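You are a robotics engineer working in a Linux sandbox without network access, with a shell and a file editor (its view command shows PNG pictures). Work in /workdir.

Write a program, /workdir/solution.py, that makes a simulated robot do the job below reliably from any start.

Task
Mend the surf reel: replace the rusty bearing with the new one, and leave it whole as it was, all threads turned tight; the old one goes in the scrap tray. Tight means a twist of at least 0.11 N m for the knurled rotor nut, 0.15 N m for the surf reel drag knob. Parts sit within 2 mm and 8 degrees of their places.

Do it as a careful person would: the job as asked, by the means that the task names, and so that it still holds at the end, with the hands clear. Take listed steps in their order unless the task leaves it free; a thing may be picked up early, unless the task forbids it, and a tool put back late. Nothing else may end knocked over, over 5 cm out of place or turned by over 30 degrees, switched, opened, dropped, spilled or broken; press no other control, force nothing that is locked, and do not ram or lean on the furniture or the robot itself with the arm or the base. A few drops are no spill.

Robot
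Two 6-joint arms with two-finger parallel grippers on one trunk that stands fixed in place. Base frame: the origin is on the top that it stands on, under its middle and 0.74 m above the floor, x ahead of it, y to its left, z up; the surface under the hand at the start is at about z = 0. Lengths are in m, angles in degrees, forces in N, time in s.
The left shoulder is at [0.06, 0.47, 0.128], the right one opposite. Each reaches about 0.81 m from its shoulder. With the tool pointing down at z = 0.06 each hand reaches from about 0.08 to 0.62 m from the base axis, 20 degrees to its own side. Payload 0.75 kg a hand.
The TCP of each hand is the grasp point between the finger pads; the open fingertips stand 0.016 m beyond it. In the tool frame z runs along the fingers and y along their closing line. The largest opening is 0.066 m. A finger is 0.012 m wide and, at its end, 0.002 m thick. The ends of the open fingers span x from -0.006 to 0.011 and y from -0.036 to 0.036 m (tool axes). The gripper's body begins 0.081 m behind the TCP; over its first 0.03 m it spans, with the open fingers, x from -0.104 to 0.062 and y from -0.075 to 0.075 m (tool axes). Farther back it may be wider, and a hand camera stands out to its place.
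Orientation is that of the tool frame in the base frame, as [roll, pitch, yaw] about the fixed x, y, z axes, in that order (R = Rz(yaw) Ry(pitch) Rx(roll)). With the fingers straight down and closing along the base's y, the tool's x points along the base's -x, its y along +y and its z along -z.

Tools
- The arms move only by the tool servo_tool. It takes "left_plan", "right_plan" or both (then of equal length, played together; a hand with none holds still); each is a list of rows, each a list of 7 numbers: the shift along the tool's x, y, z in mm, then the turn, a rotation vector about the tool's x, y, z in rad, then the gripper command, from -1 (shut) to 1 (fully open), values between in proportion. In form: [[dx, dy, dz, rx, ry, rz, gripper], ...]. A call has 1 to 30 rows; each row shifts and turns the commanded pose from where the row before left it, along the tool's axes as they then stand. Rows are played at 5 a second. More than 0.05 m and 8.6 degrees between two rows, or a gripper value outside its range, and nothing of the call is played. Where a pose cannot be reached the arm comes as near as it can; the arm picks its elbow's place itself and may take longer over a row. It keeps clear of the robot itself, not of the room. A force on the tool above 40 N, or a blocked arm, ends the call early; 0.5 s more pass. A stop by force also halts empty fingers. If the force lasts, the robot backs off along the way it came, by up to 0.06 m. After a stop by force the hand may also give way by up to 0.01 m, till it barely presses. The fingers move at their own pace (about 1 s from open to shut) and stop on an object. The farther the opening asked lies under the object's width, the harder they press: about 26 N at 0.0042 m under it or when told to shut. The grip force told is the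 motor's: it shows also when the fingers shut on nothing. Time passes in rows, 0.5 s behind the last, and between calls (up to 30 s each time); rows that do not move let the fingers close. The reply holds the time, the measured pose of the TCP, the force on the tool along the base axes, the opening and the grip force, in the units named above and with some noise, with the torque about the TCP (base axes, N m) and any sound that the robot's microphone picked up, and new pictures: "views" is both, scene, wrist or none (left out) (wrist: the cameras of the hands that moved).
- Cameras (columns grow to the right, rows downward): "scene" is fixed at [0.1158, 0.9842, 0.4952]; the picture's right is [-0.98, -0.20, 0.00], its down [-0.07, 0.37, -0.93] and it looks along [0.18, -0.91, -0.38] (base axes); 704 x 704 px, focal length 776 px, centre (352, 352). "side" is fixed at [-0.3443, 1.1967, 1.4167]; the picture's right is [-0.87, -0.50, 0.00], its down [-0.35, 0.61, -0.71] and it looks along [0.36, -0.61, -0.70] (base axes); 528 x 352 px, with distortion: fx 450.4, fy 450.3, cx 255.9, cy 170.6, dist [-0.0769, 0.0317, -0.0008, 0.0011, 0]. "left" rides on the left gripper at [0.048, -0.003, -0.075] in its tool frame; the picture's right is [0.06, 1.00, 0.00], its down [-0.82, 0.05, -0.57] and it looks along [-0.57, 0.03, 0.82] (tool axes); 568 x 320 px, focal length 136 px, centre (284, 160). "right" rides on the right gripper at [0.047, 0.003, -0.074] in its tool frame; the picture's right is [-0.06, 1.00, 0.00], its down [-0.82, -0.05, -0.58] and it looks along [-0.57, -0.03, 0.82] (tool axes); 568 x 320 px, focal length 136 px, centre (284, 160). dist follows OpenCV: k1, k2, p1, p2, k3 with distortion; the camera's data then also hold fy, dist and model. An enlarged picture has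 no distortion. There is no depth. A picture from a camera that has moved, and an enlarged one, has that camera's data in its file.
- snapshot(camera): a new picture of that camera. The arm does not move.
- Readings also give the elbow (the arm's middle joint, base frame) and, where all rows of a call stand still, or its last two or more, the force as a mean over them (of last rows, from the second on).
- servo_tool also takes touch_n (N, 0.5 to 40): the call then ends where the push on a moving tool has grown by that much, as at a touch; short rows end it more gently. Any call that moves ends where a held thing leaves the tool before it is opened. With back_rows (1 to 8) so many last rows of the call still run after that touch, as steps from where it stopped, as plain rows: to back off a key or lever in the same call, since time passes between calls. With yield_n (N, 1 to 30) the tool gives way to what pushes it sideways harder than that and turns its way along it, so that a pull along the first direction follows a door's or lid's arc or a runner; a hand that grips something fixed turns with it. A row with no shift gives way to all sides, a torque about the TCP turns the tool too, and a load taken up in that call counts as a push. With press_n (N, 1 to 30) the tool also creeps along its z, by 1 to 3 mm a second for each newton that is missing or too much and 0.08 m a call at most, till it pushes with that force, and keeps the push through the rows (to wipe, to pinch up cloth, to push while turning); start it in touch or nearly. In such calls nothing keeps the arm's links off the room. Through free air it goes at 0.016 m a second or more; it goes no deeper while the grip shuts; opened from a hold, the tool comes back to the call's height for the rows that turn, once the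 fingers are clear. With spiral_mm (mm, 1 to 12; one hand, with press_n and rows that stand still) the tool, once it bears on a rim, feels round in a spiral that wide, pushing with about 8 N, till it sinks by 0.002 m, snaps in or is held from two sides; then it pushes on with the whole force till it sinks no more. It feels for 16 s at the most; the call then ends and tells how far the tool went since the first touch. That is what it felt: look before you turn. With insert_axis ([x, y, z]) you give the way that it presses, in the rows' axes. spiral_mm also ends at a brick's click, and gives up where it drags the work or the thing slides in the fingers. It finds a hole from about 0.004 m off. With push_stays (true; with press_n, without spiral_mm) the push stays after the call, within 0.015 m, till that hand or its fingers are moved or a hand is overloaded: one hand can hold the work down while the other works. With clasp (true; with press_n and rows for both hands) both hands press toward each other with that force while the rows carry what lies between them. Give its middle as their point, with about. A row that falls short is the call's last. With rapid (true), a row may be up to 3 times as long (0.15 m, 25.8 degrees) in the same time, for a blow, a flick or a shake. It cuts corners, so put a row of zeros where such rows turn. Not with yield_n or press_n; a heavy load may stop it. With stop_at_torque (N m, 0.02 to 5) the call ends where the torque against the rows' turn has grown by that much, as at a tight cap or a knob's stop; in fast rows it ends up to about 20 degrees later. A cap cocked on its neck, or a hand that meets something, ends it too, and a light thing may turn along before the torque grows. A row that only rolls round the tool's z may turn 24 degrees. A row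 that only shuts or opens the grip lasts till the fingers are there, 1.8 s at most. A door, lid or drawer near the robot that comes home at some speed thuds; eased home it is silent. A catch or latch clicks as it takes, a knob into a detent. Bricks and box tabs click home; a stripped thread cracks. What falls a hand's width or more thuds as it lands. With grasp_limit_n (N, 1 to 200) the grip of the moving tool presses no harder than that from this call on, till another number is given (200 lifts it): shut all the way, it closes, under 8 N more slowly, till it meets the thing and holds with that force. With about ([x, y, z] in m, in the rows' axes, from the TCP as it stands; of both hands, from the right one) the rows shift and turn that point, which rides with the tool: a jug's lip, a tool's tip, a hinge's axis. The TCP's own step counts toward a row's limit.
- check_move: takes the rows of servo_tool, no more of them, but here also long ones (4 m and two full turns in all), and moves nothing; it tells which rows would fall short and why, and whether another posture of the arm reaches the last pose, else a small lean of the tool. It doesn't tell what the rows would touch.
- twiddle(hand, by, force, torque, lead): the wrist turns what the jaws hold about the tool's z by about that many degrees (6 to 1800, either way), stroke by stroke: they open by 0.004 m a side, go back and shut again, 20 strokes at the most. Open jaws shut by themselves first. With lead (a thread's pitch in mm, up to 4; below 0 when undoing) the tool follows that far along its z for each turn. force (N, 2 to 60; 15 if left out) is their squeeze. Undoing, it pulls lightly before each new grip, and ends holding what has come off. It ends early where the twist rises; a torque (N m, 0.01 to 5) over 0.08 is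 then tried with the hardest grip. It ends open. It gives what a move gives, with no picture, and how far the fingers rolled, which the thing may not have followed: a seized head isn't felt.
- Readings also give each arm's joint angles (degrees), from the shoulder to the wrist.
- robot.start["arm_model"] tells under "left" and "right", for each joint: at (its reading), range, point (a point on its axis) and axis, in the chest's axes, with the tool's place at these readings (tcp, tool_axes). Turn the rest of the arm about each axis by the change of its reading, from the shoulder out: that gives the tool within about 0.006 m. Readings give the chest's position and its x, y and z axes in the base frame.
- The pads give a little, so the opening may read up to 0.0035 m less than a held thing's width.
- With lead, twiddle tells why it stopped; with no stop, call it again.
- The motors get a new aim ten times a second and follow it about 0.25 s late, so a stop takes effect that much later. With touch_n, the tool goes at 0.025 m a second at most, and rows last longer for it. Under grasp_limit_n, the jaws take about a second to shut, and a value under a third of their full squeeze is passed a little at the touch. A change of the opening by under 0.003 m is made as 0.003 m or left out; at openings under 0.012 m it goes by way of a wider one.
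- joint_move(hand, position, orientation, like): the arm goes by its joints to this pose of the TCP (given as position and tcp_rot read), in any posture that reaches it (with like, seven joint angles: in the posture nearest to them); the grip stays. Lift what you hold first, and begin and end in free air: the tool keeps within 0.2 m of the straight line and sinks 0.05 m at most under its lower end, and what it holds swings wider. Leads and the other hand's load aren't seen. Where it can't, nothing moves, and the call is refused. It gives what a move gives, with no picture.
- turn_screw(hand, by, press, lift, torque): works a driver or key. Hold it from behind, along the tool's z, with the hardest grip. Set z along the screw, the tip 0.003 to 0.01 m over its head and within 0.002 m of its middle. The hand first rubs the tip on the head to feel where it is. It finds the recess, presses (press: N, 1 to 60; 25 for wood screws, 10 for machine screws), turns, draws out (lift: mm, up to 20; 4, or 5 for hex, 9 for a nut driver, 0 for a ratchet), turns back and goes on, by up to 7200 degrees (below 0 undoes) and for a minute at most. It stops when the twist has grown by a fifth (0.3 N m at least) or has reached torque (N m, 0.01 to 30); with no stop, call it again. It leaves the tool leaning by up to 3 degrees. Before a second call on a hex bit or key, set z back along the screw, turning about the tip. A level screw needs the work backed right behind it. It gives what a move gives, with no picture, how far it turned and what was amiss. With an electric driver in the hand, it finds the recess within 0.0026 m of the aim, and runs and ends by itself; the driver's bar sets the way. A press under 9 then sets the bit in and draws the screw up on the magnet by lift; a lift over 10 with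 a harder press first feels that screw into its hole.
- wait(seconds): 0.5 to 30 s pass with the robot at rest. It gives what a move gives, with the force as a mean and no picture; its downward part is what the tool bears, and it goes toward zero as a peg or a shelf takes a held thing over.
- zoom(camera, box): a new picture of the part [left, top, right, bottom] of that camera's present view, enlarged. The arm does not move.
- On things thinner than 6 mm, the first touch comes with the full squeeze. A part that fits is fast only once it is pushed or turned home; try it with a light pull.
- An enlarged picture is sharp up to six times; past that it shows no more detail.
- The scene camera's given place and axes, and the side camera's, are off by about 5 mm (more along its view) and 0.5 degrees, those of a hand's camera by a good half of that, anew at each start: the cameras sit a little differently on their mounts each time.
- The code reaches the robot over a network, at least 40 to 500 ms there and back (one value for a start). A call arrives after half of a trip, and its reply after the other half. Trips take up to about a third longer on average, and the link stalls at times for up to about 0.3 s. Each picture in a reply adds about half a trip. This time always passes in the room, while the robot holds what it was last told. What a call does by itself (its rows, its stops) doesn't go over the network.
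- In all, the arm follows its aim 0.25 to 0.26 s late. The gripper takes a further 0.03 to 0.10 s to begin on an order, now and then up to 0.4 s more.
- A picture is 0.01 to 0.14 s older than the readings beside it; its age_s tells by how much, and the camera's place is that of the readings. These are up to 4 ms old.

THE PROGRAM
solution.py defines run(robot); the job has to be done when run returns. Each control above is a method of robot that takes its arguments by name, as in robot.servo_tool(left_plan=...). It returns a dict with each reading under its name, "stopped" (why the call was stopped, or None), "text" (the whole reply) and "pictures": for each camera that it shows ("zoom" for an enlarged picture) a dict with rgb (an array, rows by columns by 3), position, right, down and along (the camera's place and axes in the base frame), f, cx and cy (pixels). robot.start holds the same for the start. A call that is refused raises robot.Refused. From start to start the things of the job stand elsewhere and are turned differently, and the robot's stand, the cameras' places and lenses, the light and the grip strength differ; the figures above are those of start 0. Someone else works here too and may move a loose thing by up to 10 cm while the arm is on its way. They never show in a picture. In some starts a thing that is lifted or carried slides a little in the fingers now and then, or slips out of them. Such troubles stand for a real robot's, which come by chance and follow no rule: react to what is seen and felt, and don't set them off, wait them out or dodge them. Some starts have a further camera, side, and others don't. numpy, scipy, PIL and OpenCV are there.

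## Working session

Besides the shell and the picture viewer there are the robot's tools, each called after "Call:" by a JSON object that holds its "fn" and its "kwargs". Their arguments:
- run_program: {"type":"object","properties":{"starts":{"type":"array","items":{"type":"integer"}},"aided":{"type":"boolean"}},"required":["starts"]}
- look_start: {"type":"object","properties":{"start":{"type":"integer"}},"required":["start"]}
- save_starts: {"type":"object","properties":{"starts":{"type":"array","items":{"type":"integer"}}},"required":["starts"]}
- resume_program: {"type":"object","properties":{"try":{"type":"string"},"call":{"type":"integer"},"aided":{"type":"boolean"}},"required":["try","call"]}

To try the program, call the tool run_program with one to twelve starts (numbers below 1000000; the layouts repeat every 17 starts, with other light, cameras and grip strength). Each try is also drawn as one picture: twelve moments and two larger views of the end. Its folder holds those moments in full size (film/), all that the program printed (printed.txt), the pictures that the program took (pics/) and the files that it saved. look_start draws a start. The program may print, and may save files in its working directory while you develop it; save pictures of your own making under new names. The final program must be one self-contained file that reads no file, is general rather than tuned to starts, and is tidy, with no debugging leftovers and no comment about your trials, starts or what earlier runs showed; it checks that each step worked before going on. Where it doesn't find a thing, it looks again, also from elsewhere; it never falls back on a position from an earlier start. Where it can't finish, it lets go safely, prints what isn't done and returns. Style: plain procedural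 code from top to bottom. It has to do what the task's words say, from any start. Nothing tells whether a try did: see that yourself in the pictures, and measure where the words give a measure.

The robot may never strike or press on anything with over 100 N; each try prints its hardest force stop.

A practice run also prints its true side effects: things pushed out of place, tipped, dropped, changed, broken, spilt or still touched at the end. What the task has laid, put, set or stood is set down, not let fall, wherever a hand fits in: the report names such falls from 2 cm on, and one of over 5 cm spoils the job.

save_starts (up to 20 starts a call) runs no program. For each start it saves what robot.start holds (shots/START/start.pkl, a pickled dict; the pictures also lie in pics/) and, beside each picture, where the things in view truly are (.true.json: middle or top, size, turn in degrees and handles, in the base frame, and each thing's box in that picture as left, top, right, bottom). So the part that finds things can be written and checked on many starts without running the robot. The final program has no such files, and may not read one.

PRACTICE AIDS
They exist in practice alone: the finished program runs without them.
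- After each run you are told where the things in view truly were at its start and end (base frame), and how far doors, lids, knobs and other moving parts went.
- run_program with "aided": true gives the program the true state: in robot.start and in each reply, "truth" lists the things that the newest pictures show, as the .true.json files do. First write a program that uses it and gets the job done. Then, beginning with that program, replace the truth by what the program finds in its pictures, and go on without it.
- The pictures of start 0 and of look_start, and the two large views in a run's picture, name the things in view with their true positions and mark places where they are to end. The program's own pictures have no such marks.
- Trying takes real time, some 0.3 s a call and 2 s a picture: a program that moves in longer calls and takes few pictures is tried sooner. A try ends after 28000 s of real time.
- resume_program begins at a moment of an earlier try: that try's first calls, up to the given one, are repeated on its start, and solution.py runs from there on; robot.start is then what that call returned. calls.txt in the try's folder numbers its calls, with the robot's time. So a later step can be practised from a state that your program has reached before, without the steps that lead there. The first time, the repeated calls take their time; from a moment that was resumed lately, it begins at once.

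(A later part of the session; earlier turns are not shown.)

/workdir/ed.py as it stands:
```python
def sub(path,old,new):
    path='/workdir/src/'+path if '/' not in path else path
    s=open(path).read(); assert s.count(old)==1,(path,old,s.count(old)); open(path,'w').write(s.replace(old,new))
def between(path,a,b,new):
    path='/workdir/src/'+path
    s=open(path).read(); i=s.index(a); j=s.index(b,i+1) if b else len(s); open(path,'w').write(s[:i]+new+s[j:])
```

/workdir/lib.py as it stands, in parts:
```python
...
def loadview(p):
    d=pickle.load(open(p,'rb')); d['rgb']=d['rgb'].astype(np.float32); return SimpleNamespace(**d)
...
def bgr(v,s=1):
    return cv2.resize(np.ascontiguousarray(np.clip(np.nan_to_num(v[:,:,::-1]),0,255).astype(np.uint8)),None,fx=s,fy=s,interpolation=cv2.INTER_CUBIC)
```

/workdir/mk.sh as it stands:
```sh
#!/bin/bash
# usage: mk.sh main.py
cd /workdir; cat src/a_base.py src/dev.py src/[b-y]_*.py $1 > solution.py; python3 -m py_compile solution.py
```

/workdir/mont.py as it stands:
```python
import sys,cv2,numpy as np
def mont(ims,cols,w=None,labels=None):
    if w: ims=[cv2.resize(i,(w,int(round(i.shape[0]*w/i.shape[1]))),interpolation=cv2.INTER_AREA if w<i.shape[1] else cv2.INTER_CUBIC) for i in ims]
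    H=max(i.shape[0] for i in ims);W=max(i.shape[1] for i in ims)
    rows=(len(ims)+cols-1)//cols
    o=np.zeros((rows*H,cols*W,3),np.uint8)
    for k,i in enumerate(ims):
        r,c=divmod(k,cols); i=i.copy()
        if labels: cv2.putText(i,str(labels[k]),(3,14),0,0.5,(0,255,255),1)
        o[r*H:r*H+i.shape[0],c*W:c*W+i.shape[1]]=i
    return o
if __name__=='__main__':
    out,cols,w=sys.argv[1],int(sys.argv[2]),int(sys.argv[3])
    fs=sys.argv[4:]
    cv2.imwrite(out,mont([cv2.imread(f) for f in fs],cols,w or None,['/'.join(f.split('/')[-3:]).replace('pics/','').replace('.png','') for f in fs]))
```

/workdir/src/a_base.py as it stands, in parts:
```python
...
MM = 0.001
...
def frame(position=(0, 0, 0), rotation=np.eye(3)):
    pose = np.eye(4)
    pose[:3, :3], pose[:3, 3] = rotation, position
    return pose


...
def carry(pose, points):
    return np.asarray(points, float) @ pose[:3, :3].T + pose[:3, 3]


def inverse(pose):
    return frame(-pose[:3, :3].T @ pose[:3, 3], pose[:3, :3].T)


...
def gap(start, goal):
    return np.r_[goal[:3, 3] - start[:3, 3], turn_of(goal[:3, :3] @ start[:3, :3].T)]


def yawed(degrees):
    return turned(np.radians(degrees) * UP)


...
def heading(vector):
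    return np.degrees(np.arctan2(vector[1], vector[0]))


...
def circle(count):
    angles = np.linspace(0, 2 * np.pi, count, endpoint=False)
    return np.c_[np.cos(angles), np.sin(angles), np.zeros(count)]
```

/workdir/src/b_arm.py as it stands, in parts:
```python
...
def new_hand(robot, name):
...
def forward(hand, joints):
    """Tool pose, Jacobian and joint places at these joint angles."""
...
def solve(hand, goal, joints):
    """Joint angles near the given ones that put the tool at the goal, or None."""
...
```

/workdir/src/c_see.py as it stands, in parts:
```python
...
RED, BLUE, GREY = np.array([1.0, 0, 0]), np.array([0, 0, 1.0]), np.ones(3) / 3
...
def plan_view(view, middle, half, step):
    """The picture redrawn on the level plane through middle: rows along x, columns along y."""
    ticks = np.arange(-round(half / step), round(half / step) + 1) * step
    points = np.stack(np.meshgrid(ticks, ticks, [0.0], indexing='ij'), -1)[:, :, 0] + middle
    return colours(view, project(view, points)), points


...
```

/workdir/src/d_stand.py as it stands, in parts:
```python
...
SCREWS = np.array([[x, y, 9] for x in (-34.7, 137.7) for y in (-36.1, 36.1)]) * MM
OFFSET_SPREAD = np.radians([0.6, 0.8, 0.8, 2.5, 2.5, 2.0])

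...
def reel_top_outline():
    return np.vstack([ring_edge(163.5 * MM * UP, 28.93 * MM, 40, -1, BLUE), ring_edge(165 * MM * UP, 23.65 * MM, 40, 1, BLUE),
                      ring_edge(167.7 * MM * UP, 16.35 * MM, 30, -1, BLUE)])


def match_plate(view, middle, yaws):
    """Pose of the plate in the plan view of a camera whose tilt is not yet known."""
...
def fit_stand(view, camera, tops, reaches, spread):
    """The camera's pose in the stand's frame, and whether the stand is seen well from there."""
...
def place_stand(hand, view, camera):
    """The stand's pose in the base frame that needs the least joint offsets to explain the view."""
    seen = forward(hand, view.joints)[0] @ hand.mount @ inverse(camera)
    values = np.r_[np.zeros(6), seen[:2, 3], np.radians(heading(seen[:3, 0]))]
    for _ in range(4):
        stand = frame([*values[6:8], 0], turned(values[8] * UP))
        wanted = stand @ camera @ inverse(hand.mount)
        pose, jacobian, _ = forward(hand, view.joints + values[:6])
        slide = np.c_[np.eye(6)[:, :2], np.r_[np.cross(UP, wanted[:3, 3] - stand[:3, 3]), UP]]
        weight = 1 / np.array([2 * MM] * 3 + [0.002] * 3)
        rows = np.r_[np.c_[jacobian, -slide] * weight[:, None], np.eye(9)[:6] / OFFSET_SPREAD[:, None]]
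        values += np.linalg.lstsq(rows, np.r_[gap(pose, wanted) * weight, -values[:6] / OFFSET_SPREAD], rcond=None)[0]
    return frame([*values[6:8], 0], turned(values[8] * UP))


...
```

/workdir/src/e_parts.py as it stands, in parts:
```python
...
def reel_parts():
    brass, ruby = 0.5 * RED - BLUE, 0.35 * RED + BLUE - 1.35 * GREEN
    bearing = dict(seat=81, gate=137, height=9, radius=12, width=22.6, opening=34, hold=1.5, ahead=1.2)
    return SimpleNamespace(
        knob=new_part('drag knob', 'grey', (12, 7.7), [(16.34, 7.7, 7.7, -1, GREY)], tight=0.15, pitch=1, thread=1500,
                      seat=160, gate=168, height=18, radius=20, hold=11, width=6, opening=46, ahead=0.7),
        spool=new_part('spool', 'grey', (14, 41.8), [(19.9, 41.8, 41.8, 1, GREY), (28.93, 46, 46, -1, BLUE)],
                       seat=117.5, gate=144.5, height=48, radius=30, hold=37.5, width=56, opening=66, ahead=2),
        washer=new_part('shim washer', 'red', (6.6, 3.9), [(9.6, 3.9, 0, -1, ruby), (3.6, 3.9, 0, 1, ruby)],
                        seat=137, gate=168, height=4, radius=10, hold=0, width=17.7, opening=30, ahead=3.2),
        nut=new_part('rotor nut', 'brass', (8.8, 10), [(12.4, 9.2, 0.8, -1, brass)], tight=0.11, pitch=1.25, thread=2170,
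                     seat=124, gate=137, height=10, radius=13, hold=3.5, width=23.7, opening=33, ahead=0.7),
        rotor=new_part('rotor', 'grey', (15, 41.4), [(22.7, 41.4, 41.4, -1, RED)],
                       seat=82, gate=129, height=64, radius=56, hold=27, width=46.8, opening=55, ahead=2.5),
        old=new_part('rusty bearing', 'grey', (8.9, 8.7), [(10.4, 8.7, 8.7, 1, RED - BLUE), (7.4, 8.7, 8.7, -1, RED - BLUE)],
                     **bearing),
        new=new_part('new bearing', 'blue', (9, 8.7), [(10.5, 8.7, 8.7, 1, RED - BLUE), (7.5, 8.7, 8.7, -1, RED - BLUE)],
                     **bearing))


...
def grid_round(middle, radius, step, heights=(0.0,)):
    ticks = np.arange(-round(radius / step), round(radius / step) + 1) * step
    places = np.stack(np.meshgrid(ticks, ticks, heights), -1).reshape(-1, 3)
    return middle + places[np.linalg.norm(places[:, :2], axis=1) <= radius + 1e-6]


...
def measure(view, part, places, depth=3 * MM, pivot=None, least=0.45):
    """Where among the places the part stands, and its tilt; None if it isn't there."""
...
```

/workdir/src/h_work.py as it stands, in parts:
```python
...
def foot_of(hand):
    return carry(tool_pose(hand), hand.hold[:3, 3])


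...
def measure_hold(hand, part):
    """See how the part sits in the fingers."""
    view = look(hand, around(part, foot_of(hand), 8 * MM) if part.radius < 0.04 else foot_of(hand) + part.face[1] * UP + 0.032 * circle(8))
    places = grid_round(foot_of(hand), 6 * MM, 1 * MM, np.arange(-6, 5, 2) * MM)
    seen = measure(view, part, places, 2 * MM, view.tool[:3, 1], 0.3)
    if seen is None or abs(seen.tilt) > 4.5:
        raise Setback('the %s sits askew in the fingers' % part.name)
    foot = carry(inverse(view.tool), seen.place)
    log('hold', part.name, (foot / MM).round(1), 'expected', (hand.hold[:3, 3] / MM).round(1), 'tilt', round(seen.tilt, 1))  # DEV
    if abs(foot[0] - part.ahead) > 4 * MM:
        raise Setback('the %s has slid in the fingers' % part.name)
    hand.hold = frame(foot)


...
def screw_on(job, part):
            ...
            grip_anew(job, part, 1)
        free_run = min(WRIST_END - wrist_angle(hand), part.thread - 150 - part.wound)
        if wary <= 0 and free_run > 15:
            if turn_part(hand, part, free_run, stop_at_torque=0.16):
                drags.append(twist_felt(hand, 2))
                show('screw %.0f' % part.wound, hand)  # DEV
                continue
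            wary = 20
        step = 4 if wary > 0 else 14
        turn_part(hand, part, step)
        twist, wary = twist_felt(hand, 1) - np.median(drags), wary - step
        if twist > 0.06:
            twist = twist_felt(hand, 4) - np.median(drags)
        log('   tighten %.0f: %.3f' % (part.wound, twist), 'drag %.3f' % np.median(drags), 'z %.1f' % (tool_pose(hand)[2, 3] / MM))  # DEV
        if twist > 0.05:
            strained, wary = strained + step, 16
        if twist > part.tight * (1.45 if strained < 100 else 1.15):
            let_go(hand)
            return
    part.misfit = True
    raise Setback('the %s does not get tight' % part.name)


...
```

View /workdir/runs/031_start3/film.png

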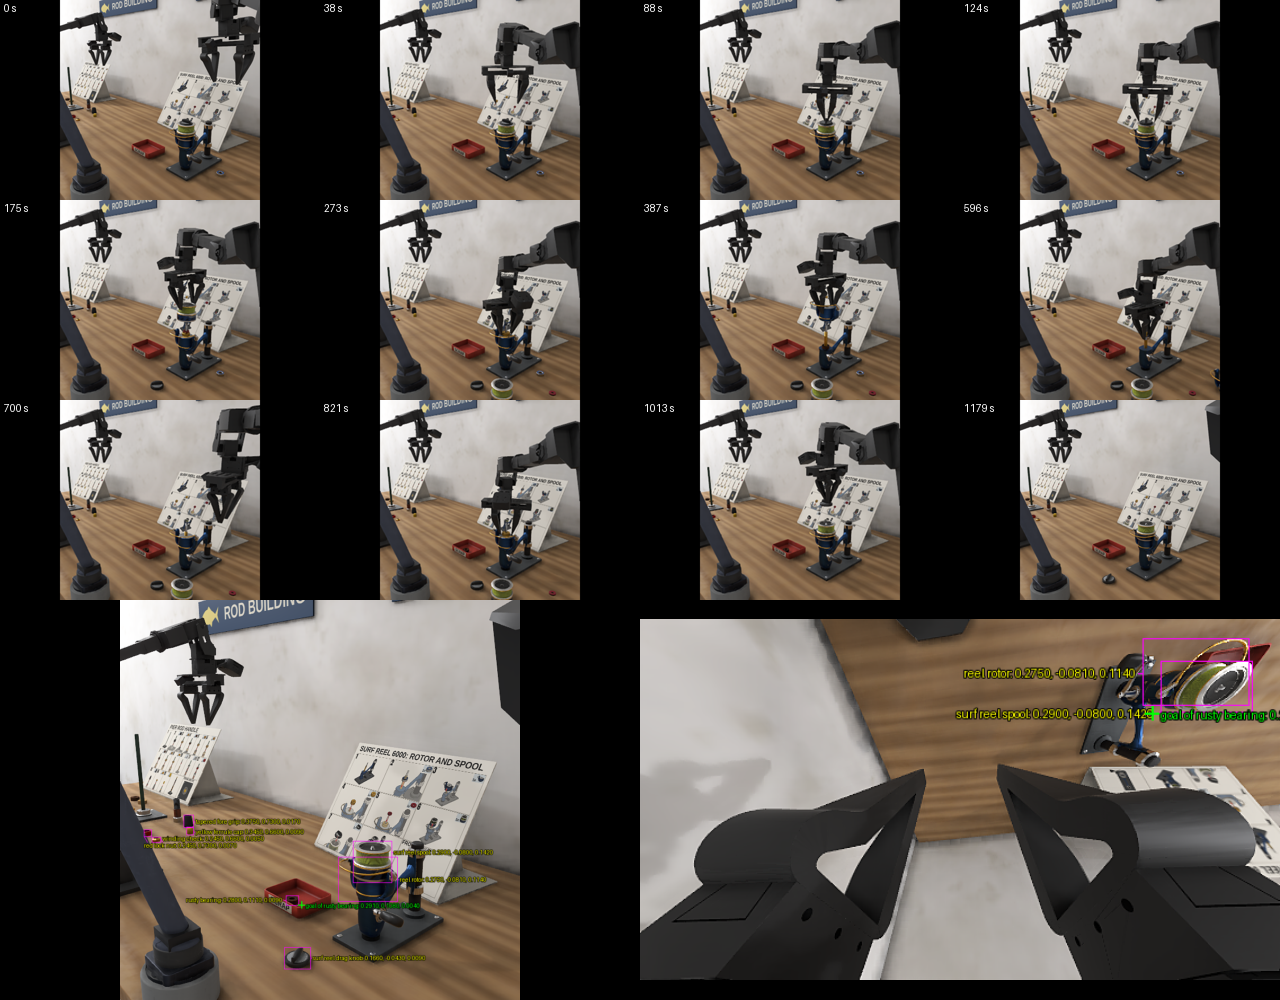

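```bash
cd /workdir; F=runs/031_start3/fits; python3 mont.py v/a.png 3 568 $F/014_knob.jpg $F/054_knob.jpg $F/055_knob.jpg $F/056_knob.jpg $F/060_knob.jpg $F/061_knob.jpg $F/018_washer.jpg $F/049_washer.jpg $F/050_washer.jpg $F/020_nut.jpg $F/044_nut.jpg $F/026_bearing.jpg
```

```text
(no output)
```

View /workdir/v/a.png

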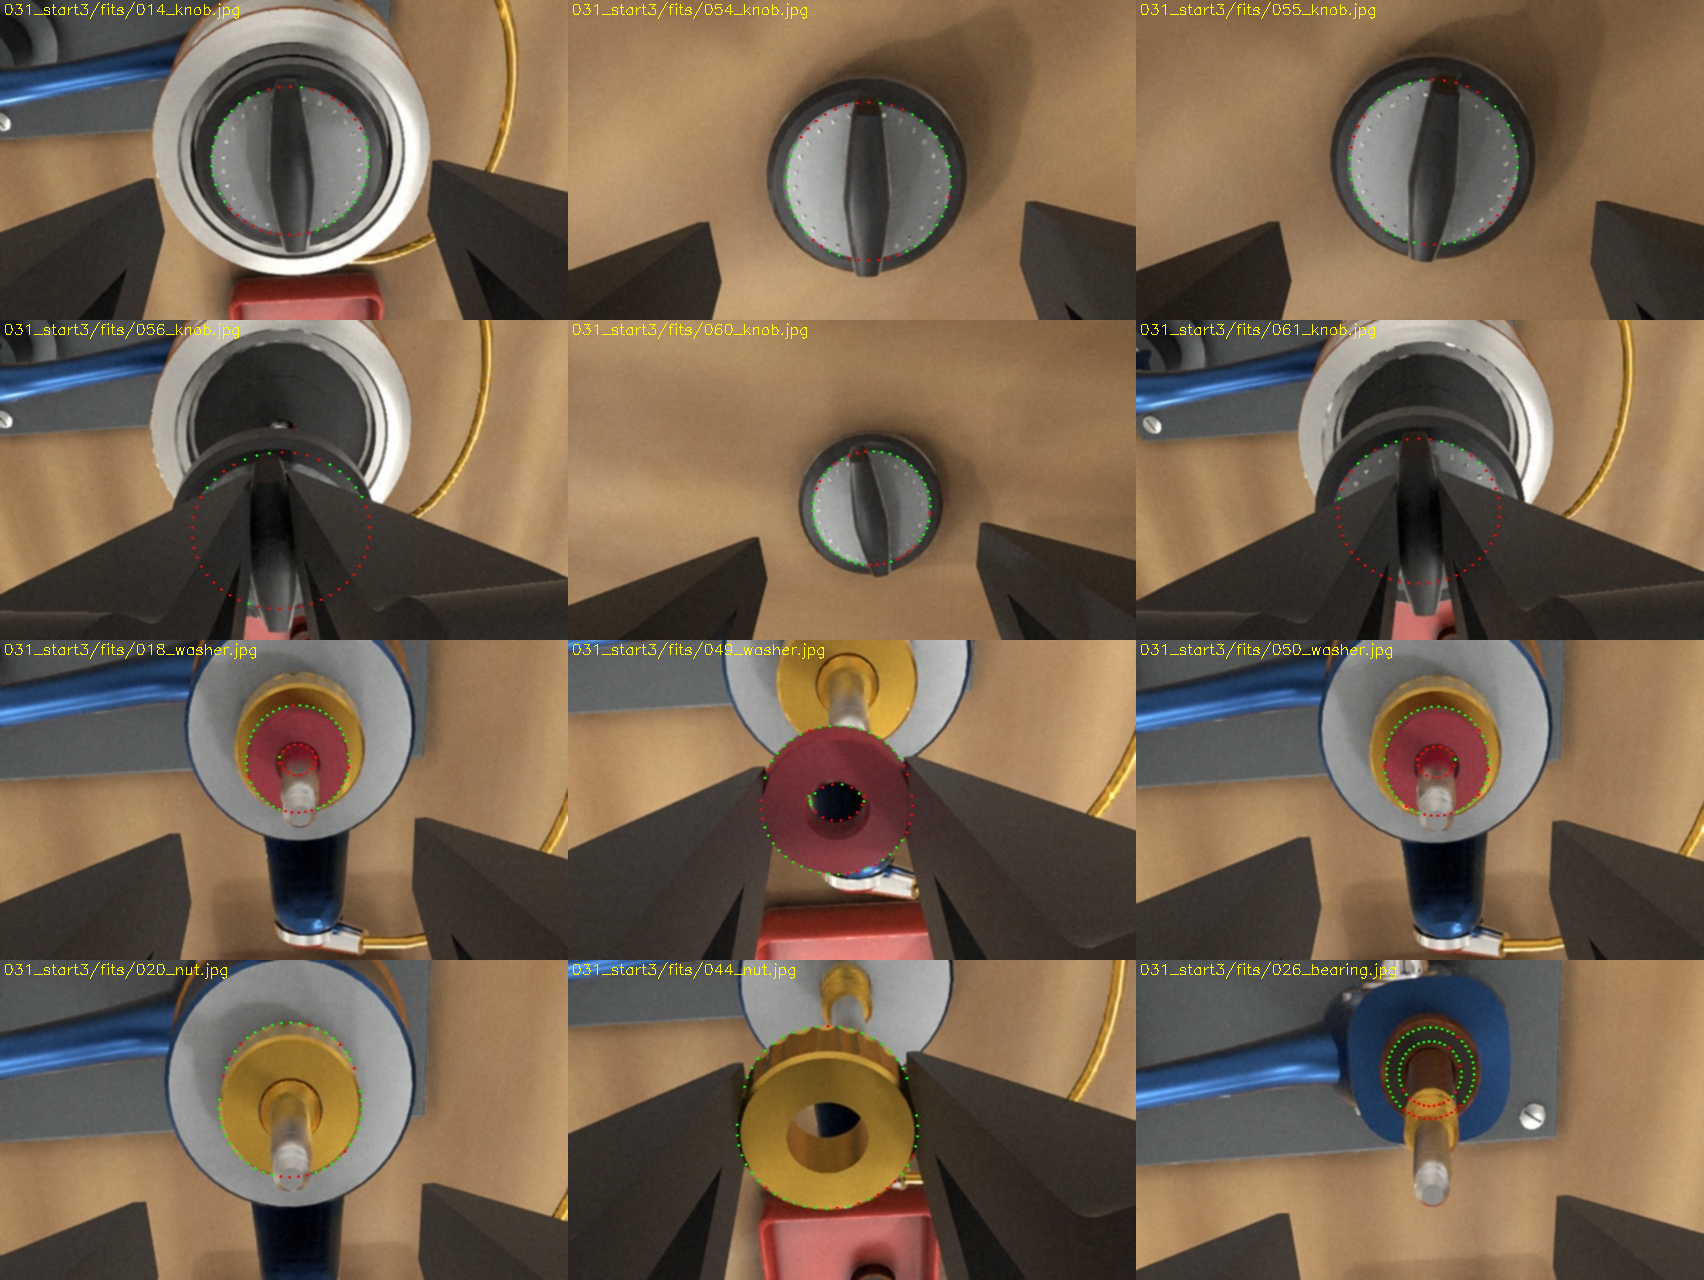

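```bash
cd /workdir && sed -n '/=== take off the drag knob/,/unscrew 833/p' runs/031_start3/printed.txt | cut -c1-170 | tail -n +7; cat lib.py; cat > t.py <<'EOF'
exec(open('lib.py').read())
import pickle
log=lambda *a:None
class R: pass
r=R(); r.start=pickle.load(open('shots/3/start.pkl','rb'))
h=new_hand(r,'right')
true=frame([.29,-.08,0]); est=frame([.31,-.094,0],yawed(3.7836))
for n in (3,4,5):
    v=loadview('runs/031_start3/views/%03d.pkl'%n); v.n=n
    if n==3:
        cam=inverse(match_plate(v,np.array([.28,-.09,0]),range(-20,20,4)))@v.pose
        for re in ((10,8,6,4,3,3),(6,4,3,3),(6,4,3,3)): cam,_=fit_stand(v,cam,[],re,.04)
    else: cam=inverse(est)@v.pose
    cam,_=fit_stand(v,cam,[reel_top_outline()],(8,6,4,3,3),.02)
    T=true@cam@inverse(v.mount); Rd=forward(h,v.joints)[0]
    g=gap(Rd,T); print(n,(g[:3]/MM).round(1),np.degrees(g[3:]).round(2),'offs',np.degrees(solve(h,T,v.joints)-v.joints).round(2), np.degrees(v.joints).round(0))
EOF
python3 t.py
```

```text
settled 1 [ 0.5 -0.3 -1.1] [-0.1 -0.2 -0.3]
measure drag knob 14 like 0.90 share 0.58 [310.2 -93.1 157.7] 0.0
settled 1 [-0.8 -0.5  0.2] [-0.   0.3  0.2]
settled 1 [ 0.2 -0.5 -0.8] [-0.   0.1 -0.2]
shut on drag knob t 63.3 p [310.1 -92.  188.2] tilt [0.  0.1] yaw -268.3 F [0.7, 3.4, 0.0] T [-0.14, 0.05, 0.04] w 0.006 33.1  []
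unscrew 1371 t 65.2 p [308.4 -94.7 188.6] tilt [-0.5 -0.4] yaw -139.4 F [-2.9, -6.0, -0.3] T [0.08, -0.05, -0.06] w 0.006 33.7  []
settled 1 [-0.5  0.3  1.2] [ 0.1 -0.3  0.4]
shut on drag knob t 71.1 p [310.5 -93.  185.1] tilt [-0.4 -0.1] yaw 41.1 F [-0.5, -1.8, 5.4] T [0.01, -0.01, -0.02] w 0.006 33.2  []
unscrew 1192 t 73.2 p [308.9 -93.9 186.1] tilt [-0.5 -0.6] yaw -139.6 F [-4.5, -4.9, 6.0] T [0.24, -0.22, -0.03] w 0.006 33.3  []
settled 2 [0.1 0.2 1. ] [ 0.2 -0.2  0.1]
shut on drag knob t 80.1 p [310.9 -93.3 185.5] tilt [-0.4 -0.1] yaw 41.4 F [3.6, 5.0, 0.4] T [-0.14, 0.16, 0.03] w 0.006 33.0  []
unscrew 1013 t 82.3 p [309.  -94.1 186.4] tilt [-0.4 -0.1] yaw -139.5 F [0.1, 0.2, -0.2] T [0.3, -0.24, -0.02] w 0.006 32.9  []
settled 1 [ 0.1  0.7 -0.9] [-0.1 -0.1  0.3]
shut on drag knob t 88.0 p [311.9 -92.2 188.9] tilt [-0.1  0.1] yaw 40.9 F [-3.2, -5.5, -0.6] T [0.17, -0.15, 0.0] w 0.006 32.9  []
unscrew 833 t 90.2 p [307.7 -94.8 189.5] tilt [-0.8 -1.2] yaw -139.0 F [-8.8, -14.7, 5.5] T [0.02, -0.06, -0.09] w 0.006 32.7  []
# offline access to the library
import glob
for f in ['src/a_base.py','src/dev.py']+sorted(glob.glob('/workdir/src/[b-y]_*.py')):
    exec(compile(open('/workdir/'+f if not f.startswith('/') else f).read(),f,'exec'))
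def loadview(p):
    d=pickle.load(open(p,'rb')); d['rgb']=d['rgb'].astype(np.float32); return SimpleNamespace(**d)
def picview(p):
    return SimpleNamespace(rgb=np.asarray(p['rgb'],np.float32),pose=camera_pose(p),f=p['f'],centre=np.array([p['cx'],p['cy']])-.5)
def bgr(v,s=1):
    return cv2.resize(np.ascontiguousarray(np.clip(np.nan_to_num(v[:,:,::-1]),0,255).astype(np.uint8)),None,fx=s,fy=s,interpolation=cv2.INTER_CUBIC)
3 [-0.5 10.5 -2.2] [-1.23 -5.23 -4.84] offs [ 3.04  0.65 -0.4  -5.37 -1.7   6.69] [  56.   21.   56.    0.  103. -124.]
4 [-0.5  9.1 -3.8] [-1.38 -5.29 -4.1 ] offs [ 2.96  0.25  0.21 -5.14 -2.34  6.79] [ 56.  18.  70.   5.  94. -37.]
5 [-0.3  9.3 -4. ] [-1.51 -5.21 -4.14] offs [ 2.93  0.36  0.02 -5.11 -2.21  6.73] [ 56.  18.  69.   5.  95. -38.]
```

```bash
cd /workdir && sed -n '/tighten 2131/,/SEATED rotor nut/p' runs/031_start3/printed.txt | cut -c1-170; grep -n "crack\|heard\|click" runs/031_start3/printed.txt runs/031_start3/calls.txt | head; sed -n 1,5p runs/031_start3/calls.txt | cut -c1-200; grep -n "8[45][0-9]\.[0-9] s\|t=8[45]" runs/031_start3/calls.txt | head -40 | cut -c1-200
```

```text
   tighten 2131: -0.015 drag 0.035 z 143.7
      twists [0.16]
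      twists [0.16, 0.1, 0.09, 0.09]
   tighten 2144: 0.075 drag 0.035 z 143.7
      twists [0.15]
      twists [0.15, 0.15, 0.12, 0.12]
   tighten 2148: 0.100 drag 0.035 z 143.6
      twists [0.2]
      twists [0.2, 0.13, 0.14, 0.16]
   tighten 2152: 0.122 drag 0.035 z 143.6
      twists [0.21]
      twists [0.21, 0.19, 0.18, 0.19]
   tighten 2155: 0.158 drag 0.035 z 143.6
      twists [0.18]
      twists [0.18, 0.18, 0.19, 0.2]
   tighten 2159: 0.152 drag 0.035 z 143.6
      twists [0.21]
      twists [0.21, 0.23, 0.16, 0.17]
   tighten 2163: 0.158 drag 0.035 z 143.6
      twists [0.33]
      twists [0.33, 0.33, 0.3, 0.32]
   tighten 2166: 0.285 drag 0.035 z 143.5
settled 0 [-0.   0.6  0.1] [ 0.1 -0.  -0.4]
measure rotor nut 45 like 0.82 share 0.77 [310.1 -95.  127. ] 0.0
SEATED rotor nut [ -0.0473  -1.1313 127.0221] 127.25879284100361 None 2166.096017861322
1 1.0 s servo_tool
2 1.8 s servo_tool
3 2.5 s servo_tool
4 3.3 s servo_tool
5 5.3 s servo_tool
568:568 840.3 s servo_tool
569:569 841.0 s servo_tool
570:570 841.8 s servo_tool
571:571 842.6 s servo_tool
572:572 843.4 s servo_tool
573:573 844.1 s servo_tool
574:574 844.9 s servo_tool
575:575 845.7 s servo_tool
576:576 846.5 s servo_tool
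577:577 847.2 s servo_tool
578:578 848.0 s servo_tool
579:579 848.8 s servo_tool
580:580 849.6 s servo_tool
581:581 850.4 s servo_tool
582:582 851.1 s servo_tool
583:583 851.9 s servo_tool
584:584 852.9 s servo_tool
585:585 855.3 s servo_tool
586:586 856.3 s servo_tool
587:587 857.7 s servo_tool
588:588 858.8 s servo_tool
589:589 858.9 s zoom
590:590 859.0 s snapshot
```

```bash
cd /workdir && cat > t.py <<'EOF'
exec(open('lib.py').read())
import shutil; shutil.rmtree('fits',ignore_errors=True)
P=reel_parts(); k=P.knob; k.rings=[(.016,.0077,.0077,-1,GREY)]
ims=[]
for f in ('runs/031_start3/views/056.pkl','runs/031_start3/views/061.pkl',glob.glob('runs/029*/views/226.pkl')[0]):
    v=loadview(f); v.pose=v.mount.copy()
    for zt in (20.,):
        rgb,pts=plan_view(v,np.array([0,0,zt*MM]),.025,.0001); im=bgr(rgb*1.6)
        for r in (160,195): cv2.circle(im,(250,250),r,(0,255,0),1)
        cv2.line(im,(0,250),(500,250),(0,255,255),1); cv2.line(im,(250,0),(250,500),(0,255,255),1)
        ims.append(im[::-1])
    print(v.width)
cv2.imwrite('v/a.png',np.hstack(ims))
EOF
python3 t.py
```

```text
0.006
0.006
0.006
```

View /workdir/v/a.png

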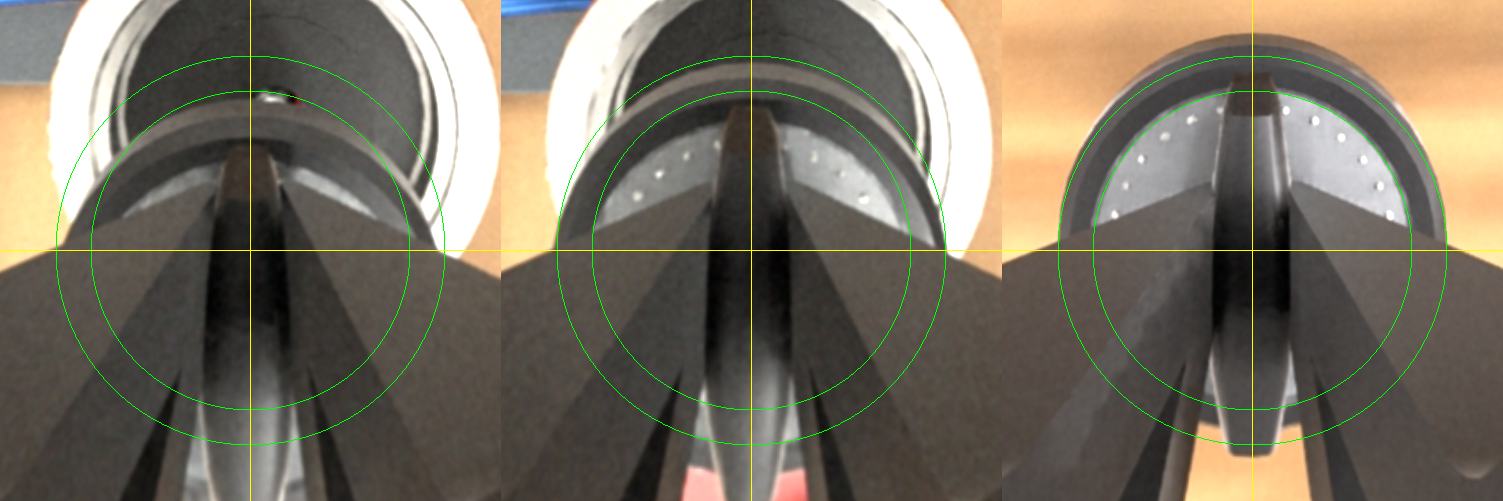

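```bash
cd /workdir && cat > e.py <<'EOF'
from ed import *
sub('e_parts.py',"[(16.34, 7.7, 7.7, -1, GREY)]","[(16.03, 7.7, 7.7, -1, GREY)]")
sub('e_parts.py',"hold=11, width=6, opening=46, ahead=0.7","hold=12, width=6, opening=46, ahead=0.7")
sub('e_parts.py',"[(9.6, 3.9, 0, -1, ruby), (3.6, 3.9, 0, 1, ruby)]","[(9.44, 3.9, 0, -1, ruby), (3.55, 3.9, 0, 1, ruby)]")
sub('e_parts.py',"[(10.5, 8.7, 8.7, 1, RED - BLUE), (7.5, 8.7, 8.7, -1, RED - BLUE)]","[(10.38, 8.7, 8.7, 1, RED - BLUE), (7.4, 8.7, 8.7, -1, RED - BLUE)]")
sub('d_stand.py',"16.35 * MM, 30","16.1 * MM, 30")
sub('d_stand.py',"OFFSET_SPREAD = np.radians([0.6, 0.8, 0.8, 2.5, 2.5, 2.0])","OFFSET_SPREAD, TCP_SPREAD = np.radians([2.0, 1.0, 1.0, 3.0, 3.0, 4.0]), 5 * MM")
sub('d_stand.py','''that needs the least joint offsets to explain the view."""
    seen = forward(hand, view.joints)[0] @ hand.mount @ inverse(camera)''','''that explains the view with the least errors of the readings."""
    read = forward(hand, view.joints)[0]
    seen = read @ hand.mount @ inverse(camera)''')
sub('d_stand.py','''        rows = np.r_[np.c_[jacobian, -slide] * weight[:, None], np.eye(9)[:6] / OFFSET_SPREAD[:, None]]
        values += np.linalg.lstsq(rows, np.r_[gap(pose, wanted) * weight, -values[:6] / OFFSET_SPREAD], rcond=None)[0]
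''','''        rows = np.r_[np.c_[jacobian, -slide] * weight[:, None], np.eye(9)[:6] / OFFSET_SPREAD[:, None],
                     np.c_[jacobian[:3], np.zeros((3, 3))] / TCP_SPREAD]
        misses = np.r_[gap(pose, wanted) * weight, -values[:6] / OFFSET_SPREAD, gap(pose, read)[:3] / TCP_SPREAD]
        values += np.linalg.lstsq(rows, misses, rcond=None)[0]
''')
sub('h_work.py','''    places = grid_round(foot_of(hand), 6 * MM, 1 * MM, np.arange(-6, 5, 2) * MM)
    seen = measure(view, part, places, 2 * MM, view.tool[:3, 1], 0.3)
''','''    if part.width < part.radius:    # the fingers hide all but the near rim, which tells nothing of its height
        seen = measure(view, part, foot_of(hand) + np.outer(np.arange(-8, 8, 0.5) * MM, view.tool[:3, 0]), 0.1 * MM, None, 0.14)
    else:
        places = grid_round(foot_of(hand), 6 * MM, 1 * MM, np.arange(-6, 5, 2) * MM)
        seen = measure(view, part, places, 2 * MM, view.tool[:3, 1], 0.3)
''')
sub('h_work.py',"part.tight * (1.45 if strained < 100 else 1.15)","part.tight * (1.4 if strained < 100 else 1.15)")
sub('h_work.py',"step = 4 if wary > 0 else 14","step = 3.5 if wary > 0 else 12")
EOF
python3 e.py && cat > t.py <<'EOF'
exec(open('lib.py').read())
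import shutil; shutil.rmtree('fits',ignore_errors=True)
P=reel_parts(); k=P.knob
for f in ('runs/031_start3/views/056.pkl','runs/031_start3/views/061.pkl',glob.glob('runs/029*/views/226.pkl')[0]):
    v=loadview(f); foot=carry(v.tool,[.0007,0,.0277])
    seen=measure(v,k,foot+np.outer(np.arange(-8,8,.5)*MM,v.tool[:3,0]),.1*MM,None,.14)
    print((carry(inverse(v.tool),seen.place)/MM).round(1))
for n,p,pl in ((14,P.knob,[310,-93,160]),(54,P.knob,[183,-92,0]),(18,P.washer,[310,-94,137]),(48,P.washer,[310,-262,0]),(49,P.washer,[312,-94,180]),(35,P.new,[231,-42,0]),(37,P.new,[310,-94,81])):
    v=loadview('runs/031_start3/views/%03d.pkl'%n)
    measure(v,p,grid_round(np.array(pl)*MM,4*MM,MM,np.arange(-4,5,2)*MM))
class R: pass
r=R(); r.start=pickle.load(open('shots/3/start.pkl','rb')); h=new_hand(r,'right')
v=loadview('runs/031_start3/views/003.pkl'); h.mount=v.mount
cam=inverse(match_plate(v,np.array([.28,-.09,0]),range(-20,20,4)))@v.pose
for re in ((10,8,6,4,3,3),(6,4,3,3),(6,4,3,3)): cam,_=fit_stand(v,cam,[],re,.04)
cam,_=fit_stand(v,cam,[reel_top_outline()],(8,6,4,3,3),.02)
s=place_stand(h,v,cam); print(s[:3,3],heading(s[:3,0]))
EOF
python3 t.py
```

```text
measure drag knob 56 like 0.19 share 0.25 [312.2 -85.  182.5] 0.0
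[-6.8 -0.1 27.7]
measure drag knob 61 like 0.35 share 0.25 [311.9 -91.3 183.9] 0.0
[-3.  -0.4 27.7]
measure drag knob 226 like 0.42 share 0.40 [ 378.1 -402.4  216.5] 0.0
[ 0.2 -0.3 27.7]
measure drag knob 14 like 0.90 share 0.60 [310.3 -94.  159.9] 0.0
measure drag knob 54 like 0.93 share 0.60 [184.2 -92.2   0.9] 0.0
measure shim washer 18 like 0.40 share 0.59 [310.7 -94.4 137.7] 0.0
measure shim washer 48 like 0.98 share 0.80 [ 309.4 -261.2   -1.1] 0.0
measure shim washer 49 like 0.70 share 0.55 [312.4 -94.6 179.6] 0.0
measure new bearing 35 like 1.00 share 0.87 [231.4 -42.3   2. ] 0.0
measure new bearing 37 like 0.63 share 0.73 [310.6 -94.1  81.5] 0.0
plate match 0.56 [ 0.266 -0.086] 4.0
stand fit 3 27 70 0 [-31.    8.7   1.2] [-1.38 -5.22 -0.9 ]
stand fit 3 27 68 0 [-3.   0.5  0.1] [-0.08 -0.48  0.  ]
stand fit 3 26 71 0 [-0.5 -2.  -0.6] [ 0.34 -0.09 -0.  ]
stand fit 3 24 70 78 [2.9 1.5 0.9] [-0.27  0.5   0.01]
[ 0.2963 -0.0868  0.    ] 4.56498225029816
```

```bash
cd /workdir && ./mk.sh empty.py
```

```text
(no output)
```

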